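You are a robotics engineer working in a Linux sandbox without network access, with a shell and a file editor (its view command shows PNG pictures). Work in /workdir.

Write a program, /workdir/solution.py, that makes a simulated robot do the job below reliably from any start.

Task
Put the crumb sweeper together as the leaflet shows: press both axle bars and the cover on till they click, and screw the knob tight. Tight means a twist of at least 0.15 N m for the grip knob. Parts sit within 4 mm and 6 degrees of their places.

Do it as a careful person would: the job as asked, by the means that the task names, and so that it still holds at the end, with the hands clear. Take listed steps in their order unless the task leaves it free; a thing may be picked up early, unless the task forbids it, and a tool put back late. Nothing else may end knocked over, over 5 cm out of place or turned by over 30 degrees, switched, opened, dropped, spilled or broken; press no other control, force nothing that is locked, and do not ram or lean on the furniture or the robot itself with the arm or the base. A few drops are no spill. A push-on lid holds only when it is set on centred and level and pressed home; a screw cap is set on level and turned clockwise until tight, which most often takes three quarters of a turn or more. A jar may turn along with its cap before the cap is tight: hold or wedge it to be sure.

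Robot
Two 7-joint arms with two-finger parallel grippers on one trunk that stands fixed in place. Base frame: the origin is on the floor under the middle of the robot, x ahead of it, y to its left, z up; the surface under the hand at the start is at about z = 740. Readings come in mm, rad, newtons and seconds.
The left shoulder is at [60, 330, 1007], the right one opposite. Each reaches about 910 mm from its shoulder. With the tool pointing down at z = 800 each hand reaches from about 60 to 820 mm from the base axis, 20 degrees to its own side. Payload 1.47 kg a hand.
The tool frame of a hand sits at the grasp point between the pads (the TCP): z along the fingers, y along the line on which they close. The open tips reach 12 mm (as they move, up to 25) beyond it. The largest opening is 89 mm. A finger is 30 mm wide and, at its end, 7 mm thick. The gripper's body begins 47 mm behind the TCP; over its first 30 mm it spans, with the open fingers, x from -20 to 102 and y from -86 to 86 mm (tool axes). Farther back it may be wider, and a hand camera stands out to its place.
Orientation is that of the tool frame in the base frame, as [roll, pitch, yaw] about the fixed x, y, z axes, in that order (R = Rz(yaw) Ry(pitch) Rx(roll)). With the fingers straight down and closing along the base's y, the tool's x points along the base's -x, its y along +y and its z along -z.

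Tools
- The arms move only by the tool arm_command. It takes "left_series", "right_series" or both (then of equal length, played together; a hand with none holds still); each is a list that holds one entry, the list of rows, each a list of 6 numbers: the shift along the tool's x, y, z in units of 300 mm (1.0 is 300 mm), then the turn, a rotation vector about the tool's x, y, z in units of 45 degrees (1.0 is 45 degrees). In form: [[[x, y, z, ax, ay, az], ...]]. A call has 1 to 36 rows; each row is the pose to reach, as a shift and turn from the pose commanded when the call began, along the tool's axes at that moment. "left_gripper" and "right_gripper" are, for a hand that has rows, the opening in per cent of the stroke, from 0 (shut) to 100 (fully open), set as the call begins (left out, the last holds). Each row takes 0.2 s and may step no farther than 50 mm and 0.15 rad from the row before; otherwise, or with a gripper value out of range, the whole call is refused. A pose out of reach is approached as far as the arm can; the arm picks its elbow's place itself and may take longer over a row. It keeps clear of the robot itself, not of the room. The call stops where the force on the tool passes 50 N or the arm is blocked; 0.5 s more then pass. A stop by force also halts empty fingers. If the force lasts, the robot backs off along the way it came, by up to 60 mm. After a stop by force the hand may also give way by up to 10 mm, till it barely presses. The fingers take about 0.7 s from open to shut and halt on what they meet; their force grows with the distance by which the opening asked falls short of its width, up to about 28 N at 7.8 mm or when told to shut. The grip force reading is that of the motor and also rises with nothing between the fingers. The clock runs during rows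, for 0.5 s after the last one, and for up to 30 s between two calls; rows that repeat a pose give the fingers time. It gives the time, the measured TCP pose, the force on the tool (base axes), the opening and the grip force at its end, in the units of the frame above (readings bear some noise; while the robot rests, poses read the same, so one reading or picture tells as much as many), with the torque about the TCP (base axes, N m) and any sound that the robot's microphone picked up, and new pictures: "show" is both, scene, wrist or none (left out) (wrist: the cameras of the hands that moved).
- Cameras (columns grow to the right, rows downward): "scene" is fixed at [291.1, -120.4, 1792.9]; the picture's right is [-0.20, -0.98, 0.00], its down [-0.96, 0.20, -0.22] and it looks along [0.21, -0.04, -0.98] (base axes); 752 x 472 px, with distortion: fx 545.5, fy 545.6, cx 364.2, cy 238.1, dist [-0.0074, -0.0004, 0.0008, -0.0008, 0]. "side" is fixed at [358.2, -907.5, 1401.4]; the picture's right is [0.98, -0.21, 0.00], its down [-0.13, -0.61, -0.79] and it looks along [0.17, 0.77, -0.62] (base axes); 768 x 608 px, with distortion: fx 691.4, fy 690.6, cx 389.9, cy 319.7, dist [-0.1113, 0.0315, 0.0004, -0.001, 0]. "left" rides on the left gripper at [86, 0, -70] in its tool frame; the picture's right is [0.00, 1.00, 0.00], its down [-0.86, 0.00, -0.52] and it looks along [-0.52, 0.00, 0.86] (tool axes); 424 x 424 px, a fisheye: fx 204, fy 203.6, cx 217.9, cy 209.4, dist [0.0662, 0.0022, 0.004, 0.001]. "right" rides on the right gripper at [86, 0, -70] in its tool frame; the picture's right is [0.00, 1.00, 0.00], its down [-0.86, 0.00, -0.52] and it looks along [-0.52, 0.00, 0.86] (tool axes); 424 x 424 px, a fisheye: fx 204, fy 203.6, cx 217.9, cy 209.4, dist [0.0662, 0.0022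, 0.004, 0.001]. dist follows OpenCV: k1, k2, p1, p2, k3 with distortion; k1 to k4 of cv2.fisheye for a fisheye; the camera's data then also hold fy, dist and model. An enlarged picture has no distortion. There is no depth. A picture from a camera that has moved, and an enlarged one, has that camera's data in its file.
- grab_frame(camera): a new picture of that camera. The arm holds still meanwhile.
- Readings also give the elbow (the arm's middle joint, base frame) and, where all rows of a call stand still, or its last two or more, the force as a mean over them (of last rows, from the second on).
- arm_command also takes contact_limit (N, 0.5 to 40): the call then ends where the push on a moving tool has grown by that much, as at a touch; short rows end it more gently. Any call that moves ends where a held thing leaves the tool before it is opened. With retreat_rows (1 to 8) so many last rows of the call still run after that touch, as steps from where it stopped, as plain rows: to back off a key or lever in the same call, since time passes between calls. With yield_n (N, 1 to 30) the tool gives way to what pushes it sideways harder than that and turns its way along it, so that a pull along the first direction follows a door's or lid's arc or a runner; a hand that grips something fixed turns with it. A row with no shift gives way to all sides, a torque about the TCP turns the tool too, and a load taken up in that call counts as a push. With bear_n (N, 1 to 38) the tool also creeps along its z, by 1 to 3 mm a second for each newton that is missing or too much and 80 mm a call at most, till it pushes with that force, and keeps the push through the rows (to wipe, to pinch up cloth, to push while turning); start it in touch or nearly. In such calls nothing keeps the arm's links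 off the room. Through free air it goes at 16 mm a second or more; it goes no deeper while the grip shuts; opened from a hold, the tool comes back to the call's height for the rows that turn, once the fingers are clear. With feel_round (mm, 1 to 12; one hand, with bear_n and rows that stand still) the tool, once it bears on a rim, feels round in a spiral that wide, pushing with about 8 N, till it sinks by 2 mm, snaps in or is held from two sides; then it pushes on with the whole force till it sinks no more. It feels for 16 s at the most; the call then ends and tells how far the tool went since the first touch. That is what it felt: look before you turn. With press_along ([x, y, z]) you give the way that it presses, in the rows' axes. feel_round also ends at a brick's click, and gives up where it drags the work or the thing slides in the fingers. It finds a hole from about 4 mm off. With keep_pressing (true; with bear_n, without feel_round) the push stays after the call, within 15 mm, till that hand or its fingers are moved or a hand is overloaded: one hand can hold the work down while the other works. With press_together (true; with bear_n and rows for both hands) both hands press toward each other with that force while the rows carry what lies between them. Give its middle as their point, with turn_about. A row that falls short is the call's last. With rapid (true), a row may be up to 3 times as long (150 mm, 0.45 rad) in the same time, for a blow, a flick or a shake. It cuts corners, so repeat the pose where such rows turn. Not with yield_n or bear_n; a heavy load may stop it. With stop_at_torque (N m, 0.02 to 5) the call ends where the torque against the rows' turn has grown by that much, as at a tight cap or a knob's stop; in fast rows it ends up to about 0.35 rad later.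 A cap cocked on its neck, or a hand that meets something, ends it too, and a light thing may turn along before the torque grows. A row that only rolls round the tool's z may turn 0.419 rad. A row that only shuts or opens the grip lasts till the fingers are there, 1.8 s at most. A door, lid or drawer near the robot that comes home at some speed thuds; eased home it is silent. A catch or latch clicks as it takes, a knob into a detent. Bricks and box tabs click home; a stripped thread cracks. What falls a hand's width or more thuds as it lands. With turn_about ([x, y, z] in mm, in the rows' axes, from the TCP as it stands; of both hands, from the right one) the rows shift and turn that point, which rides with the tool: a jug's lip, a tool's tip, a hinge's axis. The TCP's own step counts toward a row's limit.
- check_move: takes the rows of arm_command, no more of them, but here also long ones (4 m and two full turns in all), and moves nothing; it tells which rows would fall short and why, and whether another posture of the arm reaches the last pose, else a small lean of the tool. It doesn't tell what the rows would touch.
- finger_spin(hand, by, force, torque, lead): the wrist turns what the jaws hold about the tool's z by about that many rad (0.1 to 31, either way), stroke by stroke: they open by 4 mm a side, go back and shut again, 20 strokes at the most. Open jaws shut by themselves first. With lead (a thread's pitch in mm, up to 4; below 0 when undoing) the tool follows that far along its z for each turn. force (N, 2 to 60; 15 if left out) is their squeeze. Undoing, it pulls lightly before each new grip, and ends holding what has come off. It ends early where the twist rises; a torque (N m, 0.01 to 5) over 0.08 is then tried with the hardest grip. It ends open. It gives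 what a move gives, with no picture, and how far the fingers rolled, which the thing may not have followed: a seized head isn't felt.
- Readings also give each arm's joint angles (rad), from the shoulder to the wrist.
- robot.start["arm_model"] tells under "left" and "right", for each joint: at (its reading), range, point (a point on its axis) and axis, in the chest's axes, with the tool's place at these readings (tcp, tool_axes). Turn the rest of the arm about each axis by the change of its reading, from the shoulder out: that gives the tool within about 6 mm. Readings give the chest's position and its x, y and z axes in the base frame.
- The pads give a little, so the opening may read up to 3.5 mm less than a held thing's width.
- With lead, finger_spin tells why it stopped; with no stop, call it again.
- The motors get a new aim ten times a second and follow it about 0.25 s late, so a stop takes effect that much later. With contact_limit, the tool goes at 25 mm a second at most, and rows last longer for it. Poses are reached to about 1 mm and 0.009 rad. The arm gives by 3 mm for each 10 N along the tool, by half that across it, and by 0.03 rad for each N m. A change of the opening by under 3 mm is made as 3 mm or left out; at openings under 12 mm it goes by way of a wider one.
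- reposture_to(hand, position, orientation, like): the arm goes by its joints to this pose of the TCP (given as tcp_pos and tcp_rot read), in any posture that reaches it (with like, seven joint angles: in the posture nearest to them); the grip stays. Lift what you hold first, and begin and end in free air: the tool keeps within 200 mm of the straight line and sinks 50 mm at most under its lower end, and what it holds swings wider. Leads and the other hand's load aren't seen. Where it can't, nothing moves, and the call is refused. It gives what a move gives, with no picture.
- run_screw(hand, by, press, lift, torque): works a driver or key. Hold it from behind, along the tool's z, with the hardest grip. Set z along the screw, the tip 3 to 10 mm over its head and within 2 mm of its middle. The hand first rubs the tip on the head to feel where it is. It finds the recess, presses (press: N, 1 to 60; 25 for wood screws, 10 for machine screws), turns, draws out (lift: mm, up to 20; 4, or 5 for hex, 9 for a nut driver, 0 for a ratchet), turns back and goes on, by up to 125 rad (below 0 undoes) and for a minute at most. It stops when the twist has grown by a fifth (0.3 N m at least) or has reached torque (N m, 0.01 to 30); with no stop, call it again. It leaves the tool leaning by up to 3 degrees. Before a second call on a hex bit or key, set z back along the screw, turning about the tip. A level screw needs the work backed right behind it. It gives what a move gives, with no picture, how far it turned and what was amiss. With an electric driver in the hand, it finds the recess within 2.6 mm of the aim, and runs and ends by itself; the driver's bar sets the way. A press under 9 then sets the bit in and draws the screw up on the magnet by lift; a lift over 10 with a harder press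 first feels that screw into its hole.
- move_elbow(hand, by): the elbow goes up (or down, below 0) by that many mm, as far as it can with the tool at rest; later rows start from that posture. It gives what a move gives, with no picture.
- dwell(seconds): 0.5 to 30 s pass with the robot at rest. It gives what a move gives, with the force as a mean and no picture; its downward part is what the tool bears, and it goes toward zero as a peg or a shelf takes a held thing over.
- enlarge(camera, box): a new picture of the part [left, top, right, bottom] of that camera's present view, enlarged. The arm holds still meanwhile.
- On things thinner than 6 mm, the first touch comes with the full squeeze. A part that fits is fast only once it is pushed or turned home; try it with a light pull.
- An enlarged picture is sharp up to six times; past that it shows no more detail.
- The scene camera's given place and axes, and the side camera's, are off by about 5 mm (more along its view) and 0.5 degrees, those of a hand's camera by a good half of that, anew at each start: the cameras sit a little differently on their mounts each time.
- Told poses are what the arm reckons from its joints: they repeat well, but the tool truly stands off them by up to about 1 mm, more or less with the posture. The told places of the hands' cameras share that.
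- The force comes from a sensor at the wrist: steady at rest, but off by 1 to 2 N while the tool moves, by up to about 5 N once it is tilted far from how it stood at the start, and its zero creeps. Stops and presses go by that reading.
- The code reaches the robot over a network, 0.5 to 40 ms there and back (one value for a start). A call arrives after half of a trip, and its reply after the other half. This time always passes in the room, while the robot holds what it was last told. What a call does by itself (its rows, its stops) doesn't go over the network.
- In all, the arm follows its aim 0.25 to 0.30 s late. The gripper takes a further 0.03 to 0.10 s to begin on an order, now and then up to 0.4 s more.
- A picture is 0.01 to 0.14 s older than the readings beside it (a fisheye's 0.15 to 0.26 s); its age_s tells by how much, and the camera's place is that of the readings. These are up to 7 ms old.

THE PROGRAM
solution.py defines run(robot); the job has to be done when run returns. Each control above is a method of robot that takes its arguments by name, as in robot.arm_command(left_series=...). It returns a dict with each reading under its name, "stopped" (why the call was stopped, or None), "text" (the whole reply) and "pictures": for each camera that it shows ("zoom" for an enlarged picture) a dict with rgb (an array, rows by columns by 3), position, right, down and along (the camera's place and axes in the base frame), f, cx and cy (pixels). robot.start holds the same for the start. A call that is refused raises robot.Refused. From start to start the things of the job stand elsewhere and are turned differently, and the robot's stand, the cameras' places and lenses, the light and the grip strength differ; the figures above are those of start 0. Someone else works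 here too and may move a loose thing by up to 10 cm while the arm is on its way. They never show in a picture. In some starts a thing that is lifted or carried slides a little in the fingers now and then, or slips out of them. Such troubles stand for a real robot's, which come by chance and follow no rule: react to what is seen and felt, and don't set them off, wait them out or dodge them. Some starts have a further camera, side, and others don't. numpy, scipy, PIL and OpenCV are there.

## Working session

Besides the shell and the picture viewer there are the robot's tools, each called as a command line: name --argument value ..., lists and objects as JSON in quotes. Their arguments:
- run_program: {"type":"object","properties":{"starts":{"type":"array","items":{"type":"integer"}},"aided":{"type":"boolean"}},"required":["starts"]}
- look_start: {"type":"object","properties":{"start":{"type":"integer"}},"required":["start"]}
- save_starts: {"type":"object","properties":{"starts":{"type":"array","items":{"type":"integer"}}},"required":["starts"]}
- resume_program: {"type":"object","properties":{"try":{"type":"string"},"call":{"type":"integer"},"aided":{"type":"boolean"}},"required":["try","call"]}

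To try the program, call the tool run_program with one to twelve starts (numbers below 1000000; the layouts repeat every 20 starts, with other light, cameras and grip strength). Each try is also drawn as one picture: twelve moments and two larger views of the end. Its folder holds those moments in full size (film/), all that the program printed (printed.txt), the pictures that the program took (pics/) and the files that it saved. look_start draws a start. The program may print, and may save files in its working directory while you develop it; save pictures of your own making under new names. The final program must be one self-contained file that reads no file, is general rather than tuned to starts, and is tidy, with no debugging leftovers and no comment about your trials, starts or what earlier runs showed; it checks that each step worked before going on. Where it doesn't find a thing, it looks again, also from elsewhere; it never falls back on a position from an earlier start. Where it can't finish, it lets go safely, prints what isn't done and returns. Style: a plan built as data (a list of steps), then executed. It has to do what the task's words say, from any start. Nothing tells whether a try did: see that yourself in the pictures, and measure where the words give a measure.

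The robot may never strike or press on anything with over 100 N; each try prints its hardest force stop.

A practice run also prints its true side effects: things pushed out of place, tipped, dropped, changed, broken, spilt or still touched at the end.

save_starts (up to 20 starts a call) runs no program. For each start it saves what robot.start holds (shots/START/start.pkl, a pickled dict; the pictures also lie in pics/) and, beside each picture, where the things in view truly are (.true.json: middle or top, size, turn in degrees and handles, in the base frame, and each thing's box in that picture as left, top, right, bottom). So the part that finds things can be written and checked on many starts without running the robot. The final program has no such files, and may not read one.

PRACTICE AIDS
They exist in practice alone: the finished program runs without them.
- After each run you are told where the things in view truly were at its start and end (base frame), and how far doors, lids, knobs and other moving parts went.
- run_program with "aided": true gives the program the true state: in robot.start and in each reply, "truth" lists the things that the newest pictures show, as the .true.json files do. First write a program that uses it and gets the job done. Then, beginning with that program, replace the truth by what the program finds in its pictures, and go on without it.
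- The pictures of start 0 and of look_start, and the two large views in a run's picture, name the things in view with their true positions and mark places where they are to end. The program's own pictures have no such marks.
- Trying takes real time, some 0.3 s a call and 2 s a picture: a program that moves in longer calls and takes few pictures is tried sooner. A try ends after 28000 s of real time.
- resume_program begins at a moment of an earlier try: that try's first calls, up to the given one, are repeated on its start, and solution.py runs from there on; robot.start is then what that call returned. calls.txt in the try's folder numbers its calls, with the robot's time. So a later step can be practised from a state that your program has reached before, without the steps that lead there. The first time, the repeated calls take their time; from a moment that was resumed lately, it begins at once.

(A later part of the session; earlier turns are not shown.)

```bash
cd /workdir; cat src/f_hand.py src/g_bench.py
```

```text
# ---------------------------------------------------------------- one arm and its hand

STROKE = 89.0
GIVE = 0.55  # how far the commanded pose lies beyond the real one, per newton of push
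SHOULDERS = {"left": np.array([60.0, 330.0, 1007.0]), "right": np.array([60.0, -330.0, 1007.0])}
PARKED = {"left": flat(380, 520, 1000, 1.05) @ FINGERS_DOWN, "right": flat(380, -520, 1000, -1.05) @ FINGERS_DOWN}
CAMERA_MOUNT = pose((86, 0, -70), (0, -0.5437, 0)) @ pose(turn=(0, 0, QUARTER))


class Setback(Exception):
    """This attempt at a step went wrong; the step can be begun again."""


class Undone(Setback):
    """What the step before had done no longer holds."""


def between(A, B, step=45.0, turn=0.14):
    """Evenly spaced poses on the straight way from A to B, B included."""
    shift, spin = B[:3, 3] - A[:3, 3], turn_of(inverse(A) @ B)
    n = max(1, math.ceil(norm(shift) / step), math.ceil(norm(spin) / turn))
    return [pose(shift * i / n) @ A @ pose(turn=spin * i / n) for i in range(1, n + 1)]


def bearing(side, T):
    offset = T[:3, 3] - 247 * T[:3, 2] - SHOULDERS[side]
    return math.atan2(offset[1], offset[0])


def wrist_turn(side, T):
    """The hand's turn from pointing its camera away from the shoulder; it cannot pass half a turn."""
    return wrap(yaw_of(T) - bearing(side, T))


def spare_reach(side, T):
    """How much farther the arm could stretch at this pose."""
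    offset = T[:3, 3] - 247 * T[:3, 2] - SHOULDERS[side]
    along = offset @ T[:3, 2]
    return 649 - math.hypot(along, norm(offset - along * T[:3, 2]) - 76)


class Hand:
    def __init__(self, robot, side):
        self.robot, self.side = robot, side
        self.mount, self.mount_support = CAMERA_MOUNT, 0.0
        self.table_z = TABLE_Z
        self.held, self.easy_joints = None, None
        self.read(robot.start)
        self.aim = self.pose

    def read(self, reply):
        self.pose = np.eye(4)
        self.pose[:3, :3] = Rotation.from_euler("xyz", reply[self.side + "_tcp_rot"]).as_matrix()
        self.pose[:3, 3] = reply[self.side + "_tcp_pos"]
        self.force = np.array(reply[self.side + "_contact_force"], float)
        self.torque = np.array(reply[self.side + "_torque"], float)
        self.opening = reply[self.side + "_opening"]
        self.joints = np.array(reply[self.side + "_joint angles"], float)
        self.elbow = np.array(reply[self.side + "_elbow"], float)
        self.heard = str(reply.get("heard"))
        return reply

    def play(self, poses, opening=None, **options):
        """Go through these poses; returns why the arm stopped early, or None."""
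        for first in range(0, len(poses), 36):
            batch = poses[first:first + 36]
            steps = [inverse(self.aim) @ T for T in batch]
            rows = [[*map(float, T[:3, 3] / 300), *map(float, turn_of(T) / (math.pi / 4))] for T in steps]
            arguments = {self.side + "_series": [rows], **options}
            if opening is not None:
                arguments[self.side + "_gripper"] = float(np.clip(100 * opening / STROKE, 0, 100))
            stopped = self.read(self.robot.arm_command(**arguments))["stopped"]
            off = inverse(batch[-1]) @ self.pose
            if stopped or norm(off[:3, 3]) > 2 or norm(turn_of(off)) > 0.03:
                self.aim = self.pose
            else:
                self.aim = batch[-1] @ pose(0.1 * off[:3, 3], 0.1 * turn_of(off))
            if stopped:
                return stopped
        return None

    def go(self, T, opening=None, step=45.0, rest=2, **options):
        return self.play(between(self.aim, T, step) + [T] * rest, opening, **options)

    def grip(self, opening):
        self.play([self.aim] * 2, opening)

    def settle(self, T):
        """Go to T as nearly as the arm can; it moves in whole millimetres."""
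        self.go(T, step=10)
        miss = (T[:3, 3] - self.pose[:3, 3]) * (1, 1, 0)
        if np.abs(miss).max() > 0.7:
            self.go(pose(np.round(miss) * (np.abs(miss) > 0.7)) @ self.aim)

    def lower(self, depth, limit=4.0, step=2.5):
        """Go straight down until something is touched; tells whether it was."""
        start = self.aim
        stopped = self.go(raised(start, -depth), step=step, rest=1, contact_limit=limit)
        self.aim = raised(start, self.aim[2, 3] - start[2, 3])
        return bool(stopped)

    def bear(self, force, rows=5):
        """Push along the fingers; returns the point near their tips at which the push is met."""
        start, before, twist = self.aim, self.force, self.torque
        self.play([start] * rows, bear_n=force)
        self.aim = raised(start, self.pose[2, 3] - start[2, 3] - GIVE * max(self.force[2], 0))
        push, tips = self.force - before, carry(self.pose, 28 * EZ)
        moment = 1000 * (self.torque - twist) - np.cross(tips - self.pose[:3, 3], push)
        return tips + np.cross(EZ, moment) / max(push[2], 1.0)

    def roll(self, angle, pace, **options):
        """Turn about the fingers' own axis; clockwise from above is positive."""
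        start, turns = self.aim, np.linspace(0, angle, int(abs(angle) / pace) + 2)[1:]
        stopped = self.play([start @ flat(0, 0, 0, turn) for turn in turns], **options)
        if "bear_n" in options and not stopped:
            self.aim = raised(start @ flat(0, 0, 0, angle), self.pose[2, 3] - start[2, 3] - GIVE * self.force[2])
        return stopped

    def rise(self, height):
        """Go up by so much from where the hand really is, also out of a push."""
        goal = raised(self.aim, height + self.pose[2, 3] - self.aim[2, 3])
        if "left the tool" in str(self.go(goal, step=15, rest=1)):
            self.go(goal, step=15, rest=1)

    def route(self, T, height, step):
        """Up to `height`, across with the wrist turning the way that it can, and down to T."""
        A, B = (raised(U, max(0, height - U[2, 3])) for U in (self.aim, T))
        actual = self.joints[6] * (1 if self.side == "left" else -1)
        spin = wrist_turn(self.side, B) + bearing(self.side, B) - bearing(self.side, A)
        spin -= actual + wrap(wrist_turn(self.side, A) - actual)
        level = pose(turn=(0, 0, -spin)) @ B
        level[:3, 3] = B[:3, 3]
        n = max(len(between(A, level, step)), math.ceil((abs(spin) + norm(turn_of(inverse(A) @ level))) / 0.14))
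        across = []
        for i in range(1, n + 1):
            U = pose(turn=(0, 0, spin * i / n)) @ A @ pose(turn=turn_of(inverse(A) @ level) * i / n)
            U[:3, 3] = A[:3, 3] + (B[:3, 3] - A[:3, 3]) * i / n
            across.append(U)
        return between(self.aim, A, step) + across + between(B, T, step) + [T] * 2

    def is_at(self, T):
        off = inverse(T) @ self.pose
        return norm(off[:3, 3]) < 10 and norm(turn_of(off)) < 0.1

    def travel(self, T, height, opening=None):
        """Go to T by way of `height`; tells whether the hand got there."""
        return not self.play(self.route(T, height, 22 if self.held else 45), opening) and self.is_at(T)

    def park(self):
        """Go out of the way; an arm that has wound itself up goes back to its first parked posture."""
        T = PARKED[self.side]
        there = self.is_at(T) or self.travel(T, 920)
        if there and self.easy_joints is None:
            self.easy_joints = self.joints
        if not there or np.abs(self.joints - self.easy_joints).max() > 1.2:
            self.rise(max(0, 950 - self.pose[2, 3]))
            like = {} if self.easy_joints is None else {"like": self.easy_joints.tolist()}
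            self.read(self.robot.reposture_to(hand=self.side, position=T[:3, 3].tolist(), **like,
                                              orientation=Rotation.from_matrix(T[:3, :3]).as_euler("xyz").tolist()))
            self.aim = self.pose
        if not self.is_at(T):
            raise Setback(f"the {self.side} arm does not get out of the way")

    def look(self, calibrate=False):
        """A picture of the hand's camera; the empty fingers in it can tell how the camera is mounted."""
        picture = self.robot.grab_frame(camera=self.side)["pictures"][self.side]
        if calibrate and self.mount_support < 0.9:
            view, fingers = View(picture, self.pose @ CAMERA_MOUNT), finger_solids(self.opening)
            rough = search(view, fingers, self.pose, (10, 8, 10, 0, 0, 0))
            fit = refine(view, fingers, rough, np.array([5, 5, 5, 0.003, 0.003, 0.003]), prior=self.pose)
            if fit.support > self.mount_support:
                self.mount, self.mount_support = inverse(fit.pose) @ view.pose, fit.support
        return View(picture, self.pose @ self.mount, [(finger_solids(self.opening, "unknown"), self.pose)])

    def bulk(self):
        """Rough bodies of the arm, for what it hides from other cameras."""
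        wrist = carry(self.pose, -247 * EZ)
        bodies = [([box("unknown", (-50, 125), (-90, 90), (-300, 25))], self.pose)]
        for a, b in ((wrist, self.elbow), (self.elbow, SHOULDERS[self.side])):
            swing = Rotation.align_vectors([unit(b - a)], [EZ])[0].as_rotvec()
            bodies.append(([turned("unknown", [(-60, 85), (norm(b - a) + 60, 85)], sides=8)], pose(a, swing)))
        return bodies


# ---------------------------------------------------------------- what is known of the table

Thing = namedtuple("Thing", "kind pose")
Held = namedtuple("Held", "kind grip width origin")

LOOKOUTS = [("left", 430, 220), ("right", 430, -360), ("right", 430, -80), ("left", 570, 180), ("right", 570, -300)]
TRAVEL_HEIGHT = TABLE_Z + 125
HAND_CORNERS = np.array([(x, s * y, z) for s in SIDES for x, y, z in
                         [(16, 30, 25), (-16, 30, 25), (20, 73, -47), (-20, 73, -47), (112, 28, -50),
                          (120, 28, -95), (55, 60, -150), (-55, 60, -150)]], float)
LEAFLET_LEAN = 0.55


def headroom(T):
    """How far the hand, all but its fingers, stays over the table at this pose."""
    return carry(T, HAND_CORNERS[HAND_CORNERS[:, 2] < 0])[:, 2].min() - TABLE_Z


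class Bench:
    """The two hands, the loose parts and the sweeper as far as it is built."""

    def __init__(self, robot, parts):
        self.robot = robot
        self.hands = [Hand(robot, side) for side in SHOULDERS]
        self.active = None
        self.parts = parts
        self.loose, self.fitted = [], []
        self.chassis, self.sweeper = None, CHASSIS
        self.leaflet = None
        self.overturned = None

    def use(self, hand):
        """Only one arm is over the table at a time."""
        for other in self.hands:
            if other is not hand:
                other.park()
        self.active = hand

    def build(self, fitted):
        self.fitted = fitted
        solids = [solid.moved(seat) for kind, seat in fitted for solid in kind.solids]
        self.sweeper = Kind("sweeper", CHASSIS.solids + solids, CHASSIS.width, CHASSIS.tips)

    def forget(self, thing):
        self.loose = [other for other in self.loose if other is not thing]

    def things(self):
        return self.loose + ([] if self.chassis is None else [Thing(self.sweeper, self.chassis)])

    def bodies_near(self, T, but=None):
        return [(thing.kind.solids, thing.pose) for thing in self.things()
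                if thing is not but and thing.kind.gap(thing.pose, T[:3, 3]) < 150]

    def clearance(self, points, but=None):
        gaps = [thing.kind.gap(thing.pose, points).min() for thing in self.things() if thing is not but]
        return min(gaps, default=1e3)

    def leaflet_gap(self, points):
        if self.leaflet is None:
            return 1e3
        return min(LEAFLET_LEAN * (z - TABLE_Z) - cv2.pointPolygonTest(self.leaflet, (x, y), True) for x, y, z in points)

    def strain(self, hand, T):
        """How awkward a pose is for this hand; infinite where it cannot be taken."""
        spare = min(spare_reach(hand.side, U) for U in (T, raised(T, 50)))
        turn, gap = abs(wrist_turn(hand.side, T)), self.leaflet_gap(carry(T, HAND_CORNERS))
        if spare < 5 or turn > 2.5 or gap < 8:
            return math.inf
        return max(0, 70 - spare) + 8 * turn ** 2 + 2 * max(0, 40 - gap)

    def free_spot(self, kind, cost):
        """A bare place with room for the fingers round the part; `cost` rates a pose there."""
        best, best_cost = None, math.inf
        for x, y, yaw in itertools.product(range(340, 601, 20), range(-300, 301, 20), np.arange(8) * QUARTER / 2):
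            T = flat(x, y, TABLE_Z + kind.rest, yaw)
            outline = kind.outline(T)
            room = self.clearance(outline)
            crowding = 6 * max(0, 50 - room) + 0.1 * math.hypot(x - 450, y) + max(0, 290 - outline[:, 0].min())
            total = crowding + cost(T) if room > 12 and crowding < best_cost else math.inf
            if total < best_cost:
                best, best_cost = T, total
        if best is None:
            raise Setback(f"there is no room to put the {kind.name} down")
        return best

    def open_table(self):
        """The places of the plan at which a part that is not yet known may lie."""
        allowed = np.ones(PLAN_POINTS.shape[:2], np.uint8)
        if self.leaflet is not None:
            cv2.fillConvexPoly(allowed, ((self.leaflet - PLAN_POINTS[0, 0, :2]) / PLAN_STEP).astype(np.int32), 0)
        for thing in self.things():
            allowed[thing.kind.gap(thing.pose, PLAN_POINTS) == 0] = 0
        return allowed

    def missing(self, kind):
        if kind is CHASSIS:
            return self.chassis is None
        known = self.loose + self.fitted + [hand.held for hand in self.hands if hand.held]
        return self.parts.count(kind) - sum(thing.kind.name == kind.name for thing in known)

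    def spot(self, plan, kinds):
        """Take note of the missing parts of these kinds that a plan view shows."""
        for kind in kinds:
            if kind is CHASSIS and self.chassis is None:
                self.chassis = next(iter(plan.find(self.sweeper, self.open_table())), None)
            elif self.missing(kind) > 0:
                self.loose += [Thing(kind, T) for T in plan.find(kind, self.open_table())[:self.missing(kind)]]

    def overviews(self):
        """Plan views of the table, one after another: from the fixed cameras, then from the hands'."""
        self.use(None)
        arms = [body for hand in self.hands for body in hand.bulk()]
        pictures = [self.robot.grab_frame(camera=camera)["pictures"][camera]
                    for camera in ("scene", "side") if camera in self.robot.start["pictures"]]
        for picture in pictures:
            plan = PlanView(View(picture, hides=arms))
            if self.leaflet is None:
                self.leaflet = plan.leaflet()
            yield plan
        for side, x, y in LOOKOUTS:
            hand = next(hand for hand in self.hands if hand.side == side)
            self.use(hand)
            hand.travel(flat(x, y, 960, math.copysign(QUARTER, SHOULDERS[side][1])) @ FINGERS_DOWN, 960, 40)
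            yield PlanView(hand.look(calibrate=True))

    def survey(self, needed):
        """Find everything afresh, and look on from elsewhere while a needed part is missing."""
        self.loose, self.chassis = [], None
        for plan in self.overviews():
            self.spot(plan, [CHASSIS, COVER, BAR, PAN, ROLLER, AXLE, COMB, KNOB])
            if not any(map(self.missing, needed)):
                return
```

```bash
cd /workdir; cat src/h_skills.py
```

```text
# ---------------------------------------------------------------- taking a part up

def leaning(hand, point, lean):
    """The tilt about a point that brings the wrist nearer to the shoulder."""
    away = unit((point - SHOULDERS[hand.side]) * (1, 1, 0))
    return pose(point, lean * np.cross(away, EZ)) @ pose(-point)


def grasp_pose(hand, kind, P, lean=0.0):
    """The tool's pose for gripping a part at P."""
    T = leaning(hand, (P @ kind.tips)[:3, 3], lean) @ P @ inverse(kind.grip())
    corners = np.array([(x, s * (kind.width / 2 + 14), tip_reach(kind.width)) for x in (-13, 13) for s in SIDES])
    return raised(T, max(0, hand.table_z + 2 - carry(T, corners)[:, 2].min()))


def seat_poses(bench, kind, seat):
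    return [bench.chassis @ seat @ turn for turn in kind.turns()]


def seat_strain(bench, hand, kind, seat):
    if seat is None:
        return math.inf
    return min(bench.strain(hand, P @ inverse(kind.grip())) for P in seat_poses(bench, kind, seat))


def choose_grasp(bench, things, seat):
    """The easiest grasp; it is `direct` if the same hand can go on to the seat with it."""
    options = []
    for thing, hand, lean in itertools.product(things, bench.hands, (0, 0.15, 0.3, 0.45)):
        onward = math.inf if lean else seat_strain(bench, hand, thing.kind, seat)
        for turn in thing.kind.turns():
            P = thing.pose @ turn
            cost = bench.strain(hand, grasp_pose(hand, thing.kind, P, lean)) + min(onward, 300) + 400 * lean
            options.append((cost + 40 * (hand is not bench.active), hand, thing, P, lean, onward < math.inf))
    cost, *grasp = min(options, key=lambda option: option[0])
    if cost == math.inf:
        bench.loose = []
        raise Setback(f"the {things[0].kind.name} is out of reach")
    return grasp


def sight(bench, hand, kind, P, span):
    """Measure a part that should lie near P; it is looked for all round if it is not there."""
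    view = hand.look(calibrate=True)
    P = flat(*P[:2, 3], hand.table_z + kind.rest, yaw_of(P))
    others = bench.bodies_near(P)
    rough = search(view, kind.solids, P, (span, span, 0, 0, 0, span / 120 if kind.period else 0), others)
    fit = refine(view, kind.solids, rough, LEVEL, others)
    if fit.support > (0.4 if norm((fit.pose - P)[:2, 3]) < 1.5 else 0.6):
        return levelled(fit.pose)
    bench.spot(PlanView(view), [CHASSIS if kind is bench.sweeper else kind])
    raise Setback(f"the {kind.name} is not where it was")


def check_hold(hand):
    """A part that slips is either gone or hangs lower, by a piece of another width."""
    kind, grip, width, origin = hand.held
    if abs(hand.opening - width) > 3:
        hand.held = Held(kind, pose(15 * EZ) @ grip, hand.opening, origin) if hand.opening > 2 else None
        raise Setback(f"the {kind.name} has slipped")


def measure_held(bench, hand, view):
    """See how far the held part has sunk, or a bar has swung, in the fingers; returns it as a body."""
    kind, others, T = hand.held.kind, bench.bodies_near(hand.pose), hand.pose @ hand.held.grip
    swing, spin = 0.12 * (kind is BAR), 0.03 if kind is COVER else 0.003
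    rough = search(view, kind.solids, raised(T, -3), (0, 0, 4, 0, swing, 0), others)
    fit = refine(view, kind.solids, rough, np.array([0.15, 0.15, 2, 0.001, 0.001 + swing / 4, spin]), others)
    if fit.support > 0.4:
        hand.held = hand.held._replace(grip=inverse(hand.pose) @ fit.pose)
    return kind.solids, hand.pose @ hand.held.grip


def approach(bench, hand, T, opening):
    bench.use(hand)
    if not hand.travel(T, TRAVEL_HEIGHT, opening):
        raise Setback("the arm did not get where it was sent")


def narrow_enough(bench, kind, T):
    """The opening with which the fingers go round a part, but not onto its neighbours."""
    tips = np.array([(x, s * (kind.width / 2 + 16), 25) for x in (-16, 0, 16) for s in SIDES])
    return kind.width + (18 if bench.clearance(carry(T, tips)) > 5 and kind.width < 60 else 8)


def grasp(hand, kind, P, T):
    """From over a part at P, go down to the tool pose T, grip and lift it."""
    opening = hand.opening
    if hand.lower(hand.aim[2, 3] - T[2, 3], step=4) and hand.pose[2, 3] > T[2, 3] + 3:
        raise Setback(f"the fingers met something at the {kind.name}")
    hand.grip(0)
    if abs(hand.opening - kind.width) > 4:
        hand.grip(opening)
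        raise Setback(f"the fingers have missed the {kind.name}")
    hand.held = Held(kind, squared(kind, inverse(hand.pose) @ P), hand.opening, P)
    hand.go(raised(hand.aim, 20), step=10)
    check_hold(hand)


def pick(bench, hand, kind, P, lean=0.0):
    approach(bench, hand, raised(grasp_pose(hand, kind, P, lean), 50), min(kind.width + 18, 80))
    P = sight(bench, hand, kind, P, 24)
    T, above = grasp_pose(hand, kind, P, lean), kind.high[2] - kind.tips[2, 3] + 8
    hand.go(raised(T, above), narrow_enough(bench, kind, T))
    P = sight(bench, hand, kind, P, 6)
    T = grasp_pose(hand, kind, P, lean)
    hand.go(raised(T, above - 4), rest=0)
    grasp(hand, kind, P, T)


def squared(kind, grip):
    """The pose in the hand once the flat pads have centred and squared the part."""
    tips = grip @ kind.tips
    pitch = math.atan(-tips[2, 0] / tips[0, 0])
    spin = yaw_of(tips) if kind is COVER else math.pi * (tips[0, 0] < 0)
    return pose((tips[0, 3], 0, tips[2, 3]), (0, pitch, 0)) @ flat(0, 0, 0, spin) @ FINGERS_DOWN @ inverse(kind.tips)


def underside(kind, P):
    return min(carry(P, solid.corners)[:, 2].min() for solid in kind.solids)


def convey(hand, T):
    """Carry the held part, low over the others, to the tool pose T."""
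    hanging = hand.pose[2, 3] - underside(hand.held.kind, hand.pose @ hand.held.grip)
    there = hand.travel(T, TABLE_Z + 52 + hanging)
    check_hold(hand)
    if not there:
        raise Setback("the arm did not get where it was sent")


def release(hand, lift=0.0):
    if lift or hand.force[2] > 2:
        hand.rise(lift)
    hand.grip(max(14, hand.opening + 6))
    hand.held = None
    hand.rise(35)


def set_down(hand, P):
    """Put the held part down by touch at P."""
    convey(hand, raised(P @ inverse(hand.held.grip), 25))
    hand.lower(min(50, headroom(hand.aim) - 8))
    check_hold(hand)
    release(hand)


def set_aside(bench, hand, next_grasp=lambda P: 0):
    """Put the held part down on a bare piece of table, else where it came from; returns it."""
    kind, grip, _, P = hand.held
    if bench.chassis is not None:
        P = bench.free_spot(kind, lambda P: bench.strain(hand, P @ inverse(grip)) + next_grasp(P))
    set_down(hand, P)
    return Thing(kind, P)


def fetch(bench, kind, seat):
    """Get a part of this kind into a hand that can take it to its seat."""
    for _ in range(3):
        if bench.missing(CHASSIS):
            find_chassis(bench)
        if bench.missing(kind) and not recover(bench, kind):
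            bench.survey([CHASSIS, kind])
        things = [thing for thing in bench.loose if thing.kind is kind]
        if bench.chassis is None or not things:
            raise Setback(f"the {kind.name if things == [] else CHASSIS.name} is not to be seen")
        hand, thing, P, lean, direct = choose_grasp(bench, things, seat)
        bench.forget(thing)
        pick(bench, hand, kind, P, lean)
        if direct:
            return hand
        taker = min(bench.hands, key=lambda other: seat_strain(bench, other, kind, seat))
        bench.loose.append(set_aside(bench, hand, lambda P: min(
            bench.strain(taker, grasp_pose(taker, kind, P @ turn)) for turn in kind.turns())))
    raise Setback(f"no hand gets the {kind.name} to its place")


# ---------------------------------------------------------------- putting a part in its place

BETWEEN_RAILS = (AXLE, ROLLER, COMB, PAN)
NUDGES = [(0, 0), (0, 1), (0, -1), (1, 0), (-1, 0), (0, 0)]


def measure_sweeper(bench, hand, view, others, span):
    """Correct the sweeper's pose from a picture; only the parts that have no play are measured."""
    firm, rest = list(CHASSIS.solids), list(others)
    for kind, seat in bench.fitted:
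        if kind in (BAR, COVER):
            firm += [solid.moved(seat) for solid in kind.solids]
        else:
            rest.append((kind.solids, bench.chassis @ seat))
    T = flat(*bench.chassis[:2, 3], hand.table_z, yaw_of(bench.chassis))
    T = search(view, bench.sweeper.solids, T, (span, span, 0, 0, 0, span / 200), others)
    rest = [(solids, T @ inverse(bench.chassis) @ U) for solids, U in rest[len(others):]] + list(others)
    fit = refine(view, firm, T, np.array([3, 3, 0.3, 0.002, 0.002, 0.05]), rest)
    if fit.support < 0.5:
        return False
    bench.chassis = fit.pose
    hand.table_z += 0.4 * (fit.pose[2, 3] - hand.table_z)
    return True


def put_in(bench, step):
    """Fetch a part and lower it into its seat by touch; returns the hand, which still holds it."""
    hand = fetch(bench, step.kind, step.seat)
    seat = step.seat @ min(step.kind.turns(), key=lambda turn: bench.strain(
        hand, bench.chassis @ step.seat @ turn @ inverse(hand.held.grip)))
    shift = np.zeros(3)

    def goal(height):
        return raised(levelled(bench.chassis @ seat @ pose(shift)), height) @ inverse(hand.held.grip)

    def measure(span):
        check_hold(hand)
        view = hand.look()
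        return measure_sweeper(bench, hand, view, [measure_held(bench, hand, view)], span)

    convey(hand, pose(bench.chassis[:3, :3] @ step.peek(seat)) @ goal(42))
    if not measure(24):
        bench.chassis = None
        raise Setback("the sweeper is not where it was")
    hand.go(goal(42), rest=0)
    for nudge in NUDGES:
        hand.go(goal(step.entry), step=12)
        measure(3)
        hand.settle(goal(step.entry))
        hand.lower(step.entry + 3)
        contact = hand.bear(5)
        check_hold(hand)
        part = hand.pose @ hand.held.grip
        height = part[2, 3] - (bench.chassis @ seat)[2, 3]
        if height < step.home:
            return hand
        along = carry(inverse(part), contact)[0]
        if step.kind in BETWEEN_RAILS and abs(along) > 18:
            shift = np.array([shift[0] - np.sign(along), 0, 0])
        else:
            shift = np.array([*nudge, 0])
        hand.rise(max(4, step.entry - height))
    raise Setback(f"the {step.kind.name} does not go into its place")


def lay_in(bench, step):
    hand = put_in(bench, step)
    release(hand, step.slack)
    view, before = hand.look(), bench.sweeper.solids
    bench.build(bench.fitted + [Thing(step.kind, step.seat)])
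    measure_sweeper(bench, hand, view, [], 4)
    solids, P, others = step.kind.solids, bench.chassis @ step.seat, [(before, bench.chassis)]
    fit = refine(view, solids, search(view, solids, P, (2.5, 2, 0, 0, 0, 0), others),
                 np.array([1.5, 1.5, 0.3, 0.005, 0.005, 0.02]), others, prior=P)
    if fit.support < 0.4 or PlanView(view).agreement(solids, fit.pose, others) < 0.2:
        raise Undone(f"the {step.kind.name} did not stay in its place")


# ---------------------------------------------------------------- making parts fast

COVER_SEAT, KNOB_SEAT = flat(0, 0, 15.7), flat(0, 0, 48.2)
HOLD_DOWN, SNUG, TIGHT = 17.0, 0.15, 0.25


def hover(bench, hand, seat, tips, opening):
    """Bring the open hand over a part on the sweeper; returns the tool's pose with the tips at `tips`."""
    def goal():
        turns = [levelled(bench.chassis @ seat @ tips) @ flat(0, 0, tip_reach(opening), yaw) @ FINGERS_DOWN
                 for yaw in (0, math.pi)]
        return min(turns, key=lambda T: abs(wrap(yaw_of(T) - yaw_of(hand.aim))))

    bench.use(hand)
    if norm((goal() - hand.aim)[:2, 3]) > 40:
        approach(bench, hand, raised(goal(), 35), opening)
        if not measure_sweeper(bench, hand, hand.look(), [], 24):
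            bench.chassis = None
            raise Setback("the sweeper is not where it was")
    hand.go(raised(goal(), 20), opening, rest=3)
    return goal()


def handy(bench, step):
    """The hand that is to work on a part in its seat."""
    if bench.chassis is None:
        find_chassis(bench)
    return min(bench.hands, key=lambda hand: seat_strain(bench, hand, step.kind, step.seat)
               + 1000 * (hand is not bench.active))


def press_home(bench, step):
    """Press on the middle of a bar, or on the cover at both sides of its boss, until it clicks."""
    hand = handy(bench, step)
    tips, opening = {BAR: (flat(0, 0, 10), 0), COVER: (flat(0, 0, 17.4, QUARTER), 44)}[step.kind]
    T = hover(bench, hand, step.seat, tips, opening)
    hand.go(raised(T, 9), step=10)
    hand.lower(14)
    hand.bear(5)
    clicked = False
    if abs(hand.pose[2, 3] - T[2, 3] - 1) < 3.5:
        for force in (14, 22, 30, 38):
            hand.bear(force, rows=6)
            clicked = "snap" in hand.heard
            if clicked:
                break
    hand.rise(35)
    if not clicked:
        if step.kind is BAR:
            bench.overturned = BAR  # a bar looks the same upside down, but does not click that way
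        raise Undone(f"the {step.kind.name} does not click")


def run_down(hand, angle):
    """Turn the held knob clockwise until its twist begins to rise; tells whether it did.
    The push keeps the sweeper from turning along."""
    hand.bear(HOLD_DOWN, rows=4)
    return "torque" in str(hand.roll(angle, 0.15, bear_n=HOLD_DOWN, stop_at_torque=SNUG))


def turn_tight(hand, angle):
    """Turn the held knob on in small steps; tells whether it then bears the tightening twist."""
    idle = hand.torque[2]
    hand.bear(HOLD_DOWN, rows=4)
    for _ in range(min(14, int(angle / 0.08))):
        hand.roll(0.08, 0.04, bear_n=HOLD_DOWN)
        if hand.torque[2] - idle > TIGHT:
            return True
    return False


def widest_sweep(bench, hand, T):
    """The turn from which the hand at T can twist clockwise farthest, and how far."""
    pace = 0.2
    turns = wrist_turn(hand.side, T) - np.arange(2.2, -2.3, -pace)
    free = [bench.strain(hand, T @ flat(0, 0, 0, turn)) < math.inf for turn in turns]
    runs = [list(run) for ok, run in itertools.groupby(range(len(turns)), free.__getitem__) if ok]
    if not runs:
        raise Setback("there is no room to turn the knob")
    run = max(runs, key=len)
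    return turns[run[0]], pace * (len(run) - 1)


def start_thread(bench, step):
    hand = put_in(bench, step)
    run_down(hand, 0.6)
    release(hand)
    bench.build(bench.fitted + [Thing(KNOB, step.seat)])


def knob_height(bench, hand):
    """Measure the sweeper and how far the knob stands over its last place; None if it isn't there."""
    view = hand.look()
    if not measure_sweeper(bench, hand, view, [], 6):
        bench.chassis = None
        raise Setback("the sweeper is not where it was")
    P, others = bench.chassis @ KNOB_SEAT, [(COVER.solids, bench.chassis @ COVER_SEAT)]
    rough = search(view, KNOB.solids, raised(P, 4), (0, 0, 7, 0, 0, 0), others)
    fit = refine(view, KNOB.solids, rough, np.array([0.2, 0.2, 5, 0.005, 0.005, 1e-5]), others)
    if fit.support < 0.5:
        raise Undone("the knob is not on its stud")
    return fit.pose[2, 3] - P[2, 3]


def tighten(bench, step):
    hand = handy(bench, step)
    opening, snug = KNOB.width + 12, False
    anchor = hover(bench, hand, step.seat, KNOB.tips, opening)
    for _ in range(24):
        P = raised(levelled(bench.chassis @ step.seat), knob_height(bench, hand))
        T = flat(*(bench.chassis @ step.seat)[:2, 3], P[2, 3], yaw_of(hand.aim)) @ inverse(KNOB.grip())
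        back, sweep = widest_sweep(bench, hand, T)
        hand.go(T, opening, step=15, rest=0)
        hand.roll(back, 0.4)
        hand.settle(T @ flat(0, 0, 0, back))
        hand.grip(0)
        hand.held = Held(KNOB, KNOB.grip(), KNOB.width, P)
        check_hold(hand)
        hand.go(flat(*(anchor - T)[:2, 3], 0) @ hand.aim, step=2, rest=0)
        tight = snug and turn_tight(hand, sweep)
        snug = not snug and run_down(hand, sweep)
        hand.rise(0)
        hand.grip(opening)
        hand.held = None
        if tight:
            hand.rise(20)
            if knob_height(bench, hand) < 2.5:
                return
    raise Setback("the knob does not get tight")


def find_chassis(bench, step=None):
    bench.survey([CHASSIS])
    if bench.chassis is None:
        raise Setback("the chassis is not to be seen")
```

```bash
cd /workdir; cat src/h_strays.py src/i_plan.py; cat dx.py; cat e6.py
```

```text
# ---------------------------------------------------------------- a part that has been dropped

ANYHOW = np.array([3, 3, 3, 0.15, 0.15, 0.15])
# A part that has rolled over is turned back by its ends: their span, and how far in the fingers may go.
ENDS = {COMB.name: (70, 0), PAN.name: (70, 6), KNOB.name: (43.5, 6)}


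def look_round(bench, kind, spot):
    """Look at a patch from both sides; returns the views and the rough pose of what lies there."""
    options = []
    for hand, turn, lean in itertools.product(bench.hands, kind.turns(), (0, 0.45)):
        over = leaning(hand, spot[:3, 3], lean) @ spot @ turn @ FINGERS_DOWN
        poses = [over @ flat(-40, 60 * side, -120) for side in SIDES]
        options.append((sum(bench.strain(hand, T) for T in poses) + 400 * lean, hand, poses))
    cost, hand, poses = min(options, key=lambda option: option[0])
    if cost == math.inf:
        return None
    views, rays, planes = [], [], []
    for T in poses:
        approach(bench, hand, T, 40)
        view = hand.look(calibrate=True)
        if bench.sweeper.gap(bench.chassis, spot[:3, 3]) < 60 and kind is not COVER:
            measure_sweeper(bench, hand, view, [], 20)
        patches = PlanView(view).patches(kind, bench.bodies_near(spot), 4)
        patch = min(patches, key=lambda patch: norm((patch - spot)[:2, 3]), default=None)
        if patch is None or norm((patch - spot)[:2, 3]) > 60:
            return None
        views.append(view)
        rays.append(unit(patch[:3, 3] - view.eye))
        planes.append(np.cross(rays[-1], patch[:3, 0]))
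    depths = np.linalg.lstsq(np.c_[rays[0], -rays[1]], views[1].eye - views[0].eye, rcond=None)[0]
    middle = np.mean([view.eye + depth * ray for view, depth, ray in zip(views, depths, rays)], 0)
    x, y, z = unit(np.cross(*planes)) if kind.period else EX
    return views, flat(*middle, math.atan2(y, x)) @ pose(turn=(0, -math.asin(z), 0))


def room_round(bench, kind, P):
    return bench.clearance(kind.outline(P))


def size_up(bench, kind, views, rough):
    """Which way up the part lies, and where exactly; None if the views show no such part."""
    others, span = bench.bodies_near(rough), (max(8, 0.6 * kind.high[0]), max(8, 0.4 * kind.high[1]), 0, 0, 0, 0.2)

    def fitted(lying, T, sigma):
        T, fits = search(views[0], lying.solids, T, span, others), []
        for view in views * 3:
            fits.append(refine(view, lying.solids, T, sigma, others))
            T = fits[-1].pose
        score = sum(fit.count * (2 * fit.support - 1) + 100 * view.likeness(lying, T, others)
                    for view, fit in zip(views, fits[-2:]))
        return score, (fits[-1].support + fits[-2].support) / 2, Thing(lying, T)

    ways = [(kind, np.eye(4))] + list(itertools.product(ROLLED_OVER.get(kind, []), kind.turns()))
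    tried = [fitted(lying, rough @ turn @ pose(-lying.middle), ANYHOW) for lying, turn in ways]
    _, support, thing = max(tried, key=lambda result: result[0])
    if room_round(bench, *thing) > 3:
        x, y, _ = carry(thing.pose, thing.kind.middle)
        tried = [fitted(lying, flat(x, y, bench.active.table_z + lying.rest, yaw_of(rough)) @ turn, LEVEL)
                 for lying, turn in ways]
        _, support, thing = max(tried, key=lambda result: result[0])
    return thing if support > 0.5 else None


def find_stray(bench, kind):
    for plan in bench.overviews():
        for spot in plan.patches(kind, [(thing.kind.solids, thing.pose) for thing in bench.things()], 10):
            sighting = look_round(bench, kind, spot)
            thing = sighting and size_up(bench, kind, *sighting)
            if thing:
                return thing
    return None


def roomiest_grasp(bench, kind, P):
    """The grasp on a part as it lies at which the fingers get deepest, and by how much they fall short."""
    others, options = bench.bodies_near(P), []
    feelers = [(x, y, 0) for x in np.linspace(-15, 15, 7) for y in (2, 7, 12)] + [(x, 18.5, -11.8) for x in (-8, 0, 8)]
    feelers = np.vstack([(np.array(feelers) + (0, kind.width / 2, tip_reach(kind.width))) * (1, s, 1) for s in SIDES])
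    slides = [0] if kind is COVER else np.linspace(-1, 1, 7) * max(0, kind.high[0] - 25)
    for hand, yaw, slide, lean in itertools.product(bench.hands, (0, math.pi), slides, (0, 0.3)):
        T = grasp_pose(hand, kind, P @ flat(slide, 0, 0, yaw), lean)
        points = carry(T, feelers)
        short = max(0, (heights(others, points) + 1 - points[:, 2]).max())
        T = raised(T, short)
        cost = bench.strain(hand, T) + 30 * short + 4 * max(0, 50 - headroom(T)) + abs(slide) + 400 * lean
        options.append((cost + 40 * (hand is not bench.active), hand, T, short))
    cost, *best = min(options, key=lambda option: option[0])
    if cost == math.inf:
        raise Setback(f"the {kind.name} is out of reach")
    return best


def push_clear(bench, kind, P):
    """Push a hemmed-in part along its length to where it has room; tells whether there was a way."""
    options, blade = [], np.array([(x, y, 0) for x in np.linspace(-16, 16, 5) for y in (-14, 0, 14)])
    for hand, turn, yaw, aside, way in itertools.product(bench.hands, (0, math.pi), (QUARTER, -QUARTER),
                                                         (0, -10, 10, -13, 13), range(30, 151, 30)):
        U = levelled(P) @ flat(0, 0, 0, turn)
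        path = [flat(*carry(U, np.array([x - kind.high[0] - 18, aside, 0]))[:2], hand.table_z + 3 + tip_reach(0),
                     yaw_of(U) + yaw) @ FINGERS_DOWN for x in np.linspace(0, way + 11, 8)]
        ahead = carry(U, np.outer(np.linspace(0, way, 12) + kind.high[0], EX))
        if bench.clearance(np.vstack([ahead, *[carry(T, blade) for T in path]])) > 1:
            room = bench.clearance(carry(U @ flat(way, 0, 0), blade)) + 14 - kind.width / 2
            outside = max(0, 300 - (U @ flat(way, 0, 0))[0, 3])
            cost = bench.strain(hand, path[0]) + bench.strain(hand, path[-1]) + way + 20 * max(0, 24 - room)
            options.append((cost + abs(aside) + 10 * outside, hand, path))
    cost, hand, path = min(options, key=lambda option: option[0], default=(math.inf, None, None))
    if cost == math.inf:
        return False
    approach(bench, hand, raised(path[0], 45), 0)
    if not hand.lower(45):
        hand.go(path[-1], step=5, contact_limit=6)
    hand.rise(45)
    return True


def righting(lying):
    """How a part that has rolled over is gripped, and how it is then turned back.
    The hand leans far over to grip its ends; a bar is gripped as ever and tipped out of the fingers."""
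    if lying.name not in ENDS:
        return lying, pose(turn=(-0.95, 0, 0))
    span, depth = ENDS[lying.name]
    tips = pose((0, depth, 0), (1.08, 0, 0)) @ flat(0, 0, 0, QUARTER)
    return Kind(lying.name, lying.solids, span, tips, lying.rest, lying.period), pose(turn=(-1.47, 0, 0))


def stand_up(bench, hand, kind):
    """Lay the held part down where the hand can swing round it, and turn it back a quarter at a time."""
    stages = [righting(lying) for lying in dict.fromkeys([hand.held.kind, ROLLED_OVER[kind][0]])]
    outline = (HAND_CORNERS[:, None] + HAND_CORNERS).reshape(-1, 3) / 2

    def awkwardness(P):
        gripped, back = stages[0]
        poses = [U @ inverse(gripped.grip()) for U in (P, P @ back)]
        corners = np.vstack([carry(T, outline) for T in poses])
        room = bench.clearance(corners[corners[:, 2] < TABLE_Z + 55])
        # The hand has to lean across the line of the forearm, or the wrist would pass through straight.
        askew = abs(wrap(yaw_of(P) - bearing(hand.side, P @ FINGERS_DOWN), math.pi))
        return sum(bench.strain(hand, T) for T in poses) + 10 * max(0, 25 - room) + 600 * askew

    def ways(P):
        return [P @ turn for turn in stages[0][0].turns()]

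    P = min(ways(set_aside(bench, hand, lambda P: min(map(awkwardness, ways(P)))).pose), key=awkwardness)
    for gripped, back in stages:
        pick(bench, hand, gripped, P)
        P = hand.held.origin
        set_down(hand, raised(P @ back, hand.table_z - underside(gripped, P @ back)))


def recover(bench, kind):
    """Bring a missing part to stand free and upright on the table; tells whether it now does."""
    for _ in range(6):
        thing = find_stray(bench, kind)
        if thing is None:
            break
        room, upright = room_round(bench, *thing), thing.kind is kind and kind is not bench.overturned
        if upright and room > 20:
            bench.loose.append(thing)
            return True
        hand, T, short = roomiest_grasp(bench, *thing)
        if short > 3 and underside(*thing) < TABLE_Z + 4 and push_clear(bench, *thing):
            continue
        approach(bench, hand, raised(T, 50), thing.kind.width + 8)
        hand.go(raised(T, thing.kind.high[2] - thing.kind.tips[2, 3] + 12), rest=0)
        grasp(hand, *thing, T)
        if upright or room <= 3:
            set_aside(bench, hand)
        else:
            bench.overturned = None
            stand_up(bench, hand, kind)
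    return False


# ---------------------------------------------------------------- the plan

# seat: the part's pose in the chassis's axes. entry: how far over it the part is still free.
# home: how near to it the part must sink. slack: how far it is lifted to free the fingers.
Step = namedtuple("Step", "action kind seat entry home slack peek", defaults=(None, 0, 0, 0, lambda seat: 0 * EZ))


def beside_bar(seat):
    return -0.6 * seat[1, 3] * EY


def behind_cover(seat):
    return -55 * (seat @ COVER.tips)[:3, 0]


PLAN = [
    Step(find_chassis, CHASSIS),
    Step(lay_in, AXLE, flat(77, 0, 9.1, QUARTER), 23, 6, 3),
    Step(lay_in, AXLE, flat(-77, 0, 9.1, QUARTER), 23, 6, 3),
    Step(lay_in, ROLLER, flat(19, 0, 12.3, QUARTER), 23, 5, 2),
    Step(lay_in, ROLLER, flat(-19, 0, 12.3, QUARTER), 23, 5, 2),
    Step(lay_in, COMB, flat(0, 0, 6.4, QUARTER), 17, 4.5, 2),
    Step(lay_in, PAN, flat(49, 0, 3, QUARTER), 27, 3.5, 3),
    Step(lay_in, PAN, flat(-49, 0, 3, QUARTER), 27, 3.5, 3),
    Step(lay_in, BAR, flat(0, 41, 20), 11, 5, peek=beside_bar),
    Step(press_home, BAR, flat(0, 41, 20)),
    Step(lay_in, BAR, flat(0, -41, 20), 11, 5, peek=beside_bar),
    Step(press_home, BAR, flat(0, -41, 20)),
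    Step(lay_in, COVER, COVER_SEAT, 19, 3.5, peek=behind_cover),
    Step(press_home, COVER, COVER_SEAT),
    Step(start_thread, KNOB, KNOB_SEAT, 16, 10),
    Step(tighten, KNOB, KNOB_SEAT),
]
ATTEMPTS = 6


def free_hand(bench):
    """Get the working hand empty and clear of the table."""
    hand = bench.active
    if hand is not None:
        hand.rise(30)
        if hand.held:
            set_aside(bench, hand)


def run(robot):
    placing = [number for number, step in enumerate(PLAN) if step.action in (lay_in, start_thread)]
    bench = Bench(robot, [PLAN[number].kind for number in placing])
    number, setbacks, troubled = 0, [0] * len(PLAN), False
    while number < len(PLAN) and setbacks[number] < ATTEMPTS:
        step = PLAN[number]
        try:
            if troubled:
                free_hand(bench)
            step.action(bench, step)
            number, troubled = number + 1, False
        except (Setback, robot.Refused) as trouble:
            print(f"{step.kind.name}: {trouble}")
            setbacks[number] += 1
            troubled = True
            if isinstance(trouble, Undone):
                bench.build(bench.fitted[:-1])
                number = placing[len(bench.fitted)]
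    if number < len(PLAN):
        print("Not done:", ", ".join(f"{step.action.__name__} {step.kind.name}" for step in PLAN[number:]))
    bench.use(None)

import pickle,sys,time
np.set_printoptions(precision=2,suppress=True,linewidth=190)
_LOG=[None]; _N=[0]; _B=[None]
def log(*a):
    if _LOG[0] is None: _LOG[0]=open('log.txt','w',buffering=1)
    print(*a,file=_LOG[0])
def ps(T): return '[%.2f %.2f %.2f] yaw %.2f tilt %.2f'%(*T[:3,3],math.degrees(yaw_of(T)),math.degrees(math.acos(min(1,abs(T[2,2])))))
def tool(x,y,z,yawdeg,lean=0): return flat(x,y,z,math.radians(yawdeg))@FINGERS_DOWN@pose(turn=(0,math.radians(lean),0))
def _who(d=2):
    f=sys._getframe(d); out=[]
    while f and len(out)<3:
        if f.f_code.co_name not in('play','go','<lambda>','_call','_refine','call','_travel','_bear','_survey'): out.append(f.f_code.co_name)
        f=f.f_back
    return '<'.join(out)
class _Robot:
    def __init__(s,r): s._r=r; s.start=r.start; s.Refused=r.Refused
    def __getattr__(s,name):
        def _call(**k):
            try: R=getattr(s._r,name)(**k)
            except s.Refused as e: log('REFUSED',name,e); raise
            _N[0]+=1
            if name=='grab_frame':
                p=dict(R['pictures'][k['camera']]); b=_B[0]
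                for h in (b.hands if b else []):
                    if h.side==k['camera']: p.update(tcp=h.pose,open=h.opening,mount=h.mount,table_z=h.table_z,held=h.held and (h.held.kind.name,h.held.grip))
                if b: p.update(chassis=b.chassis,fitted=[(t.kind.name,t.pose) for t in b.fitted],loose=[(t.kind.name,t.pose) for t in b.loose],leaflet=b.leaflet)
                pickle.dump(p,open('c%03d.pkl'%_N[0],'wb')); log('#%d pic'%_N[0],k['camera'],_who())
            else:
                side=k.get('hand') or ('left' if 'left_series' in k else 'right')
                extra=[(q[:130],R[q]) for q in R if not q.startswith(('left','right','chest','stops so')) and q not in('stopped','text','time','pictures','truth')]
                T=np.eye(4); T[:3,:3]=Rotation.from_euler('xyz',R[side+'_tcp_rot']).as_matrix(); T[:3,3]=R[side+'_tcp_pos']
                log('#%d %.0fs'%(_N[0],R['time']),_who(),side[0],ps(T),'F',np.array(R[side+'_contact_force']),'T',np.array(R[side+'_torque']),'o',R[side+'_opening'],'q7 %.2f'%R[side+'_joint angles'][6],*[('STOP '+a[11:18]+str(b)[:(0 if 'as much as' in str(b) else 150)] if a.startswith('stopped') else '%s: %s'%(a,b)) for a,b in extra])
            if 'truth' in R and name=='grab_frame': s.truth=R['truth']
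            return R
        return _call
_r0=refine
def _refine(view,solids,T,sigma,others=(),prior=None):
    f=_r0(view,solids,T,sigma,others,prior); w=_who(); b=_B[0]; P=f.pose
    if w.startswith('measure_held'): P=inverse(b.active.held.kind.grip())@inverse(b.active.pose)@P
    if w.startswith(('lay_in','knob_height')): P=inverse(b.chassis)@P
    if not w.startswith(('find','fitted')): log('      fit',w.split('<')[0],ps(P),'sup %.2f n %d'%(f.support,f.count))
    return f
refine=_refine
_i0=Bench.__init__
def _init(s,*a): _i0(s,*a); _B[0]=s
Bench.__init__=_init
_s0=Bench.survey
def _survey(s,*a):
    _s0(s,*a); log('SURVEY',None if s.chassis is None else ps(s.chassis),[(t.kind.name.split()[-1],*map(int,t.pose[:2,3])) for t in s.loose])
Bench.survey=_survey
_S0=Setback.__init__
def _sb(s,*a): _S0(s,*a); log('SETBACK',*a)
Setback.__init__=_sb
_p0=pick
def pick(bench,hand,kind,P,lean=0):
    log('== PICK',kind.name,hand.side,'lean',lean); return _p0(bench,hand,kind,P,lean)
_b0=Hand.bear
def _bear(s,*a,**k):
    c=_b0(s,*a,**k); b=_B[0]
    if s.held and b.chassis is not None:
        P=s.pose@s.held.grip; log('      BEAR',s.held.kind.name,ps(inverse(b.chassis)@P),'contact',carry(inverse(P),c)[:2])
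    return c
Hand.bear=_bear
_a0=PlanView.agreement
def _agree(s,*a):
    r=_a0(s,*a); log('      AGREE %.2f'%r); return r
PlanView.agreement=_agree
_run0=run
def run(robot):
    t=time.time(); _run0(_Robot(robot)); log('END real %.0f s'%(time.time()-t))
_NAME={AXLE.name:'wheel',ROLLER.name:'roller',COMB.name:'comb',PAN.name:'pan',BAR.name:'bar',COVER.name:'cover',KNOB.name:'knob'}
_su0=size_up
def size_up(bench,kind,views,rough):
    t=_su0(bench,kind,views,rough); tr=[q for q in getattr(bench.robot,'__dict__',{}).get('truth',[]) if _NAME[kind.name] in q['name']]
    tr=min(tr,key=lambda q:norm(np.array(q['centre'])-rough[:3,3]),default=None)
    log('STRAY',kind.name,t and ('up' if t.kind is kind else 'rolled%d'%ROLLED_OVER[kind].index(t.kind),ps(t.pose@pose(t.kind.middle)),'room %.0f'%room_round(bench,*t)),'truth',tr and (tr['centre'],tr['tilt']))
    return t
_t0=Hand.travel
def _travel(s,T,*a):
    r=_t0(s,T,*a); off=inverse(T)@s.pose
    if norm(off[:3,3])>3: log('SHORT',norm(off[:3,3]),r)
    return r
Hand.travel=_travel
_pc0=push_clear
def push_clear(*a):
    r=_pc0(*a); log('PUSHED',r); return r

# injected drops, with the program's own recovery
import random
_seen=set(); _rnd=[None]
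MODES={AXLE:'by',ROLLER:'by none none',COMB:'tip tip by',PAN:'side by',BAR:'tip tip by',COVER:'on',KNOB:'tip'}
def _drop(bench,hand,kind,seat,mode,rnd):
    grip=hand.held.grip
    if mode=='tip':
        Q=bench.free_spot(kind,lambda P:bench.strain(hand,P@inverse(grip)))
        T=raised(Q@inverse(grip),45); convey(hand,T)
        s=1 if (T[:3,1]@(T[:3,3]-SHOULDERS[hand.side]))<0 else -1
        c=(T@grip)[:3,3]
        hand.go(pose(c,s*(1.2 if kind is KNOB else 1.05)*T[:3,0])@pose(-c)@T)
    elif mode=='none': return False
    elif mode in('by','side'):
        y=46+kind.high[1]+rnd.uniform(2,5) if mode=='by' else 46+6
        Q=min([bench.chassis@flat(rnd.uniform(-40,40),s*y,(26 if mode=='by' else 45)-kind.low[2],0)@t for t in kind.turns() for s in SIDES],key=lambda U:bench.strain(hand,U@inverse(grip))+1000*(min(t.kind.gap(t.pose,kind.outline(U)).min() for t in bench.loose)<15))
        if bench.strain(hand,Q@inverse(grip))==math.inf: return False
        convey(hand,raised(Q,20)@inverse(grip)); hand.go(Q@inverse(grip),step=10,contact_limit=4)
    else:
        Q=bench.chassis@flat(rnd.uniform(-100,100),rnd.uniform(-55,55),0,0)
        Q=min([Q@flat(0,0,52-kind.low[2],yaw_of(seat)+rnd.uniform(-.5,.5))@t for t in kind.turns()],key=lambda U:bench.strain(hand,U@inverse(grip)))
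        if bench.strain(hand,Q@inverse(grip))==math.inf: return False
        convey(hand,Q@inverse(grip))
    hand.grip(kind.width+25); hand.held=None; hand.rise(40)
    log('DROPPED',kind.name,mode); return True
_f0=fetch
def fetch(bench,kind,seat):
    hand=_f0(bench,kind,seat)
    if _rnd[0] is None: _rnd[0]=random.Random(int(abs(bench.chassis[0,3]*1000)))
    key=(kind.name,tuple(seat[:2,3]))
    if key not in _seen:
        _seen.add(key)
        if kind in MODES and _drop(bench,hand,kind,seat,_rnd[0].choice(MODES[kind].split()),_rnd[0]): raise Setback('injected')
    return hand
```

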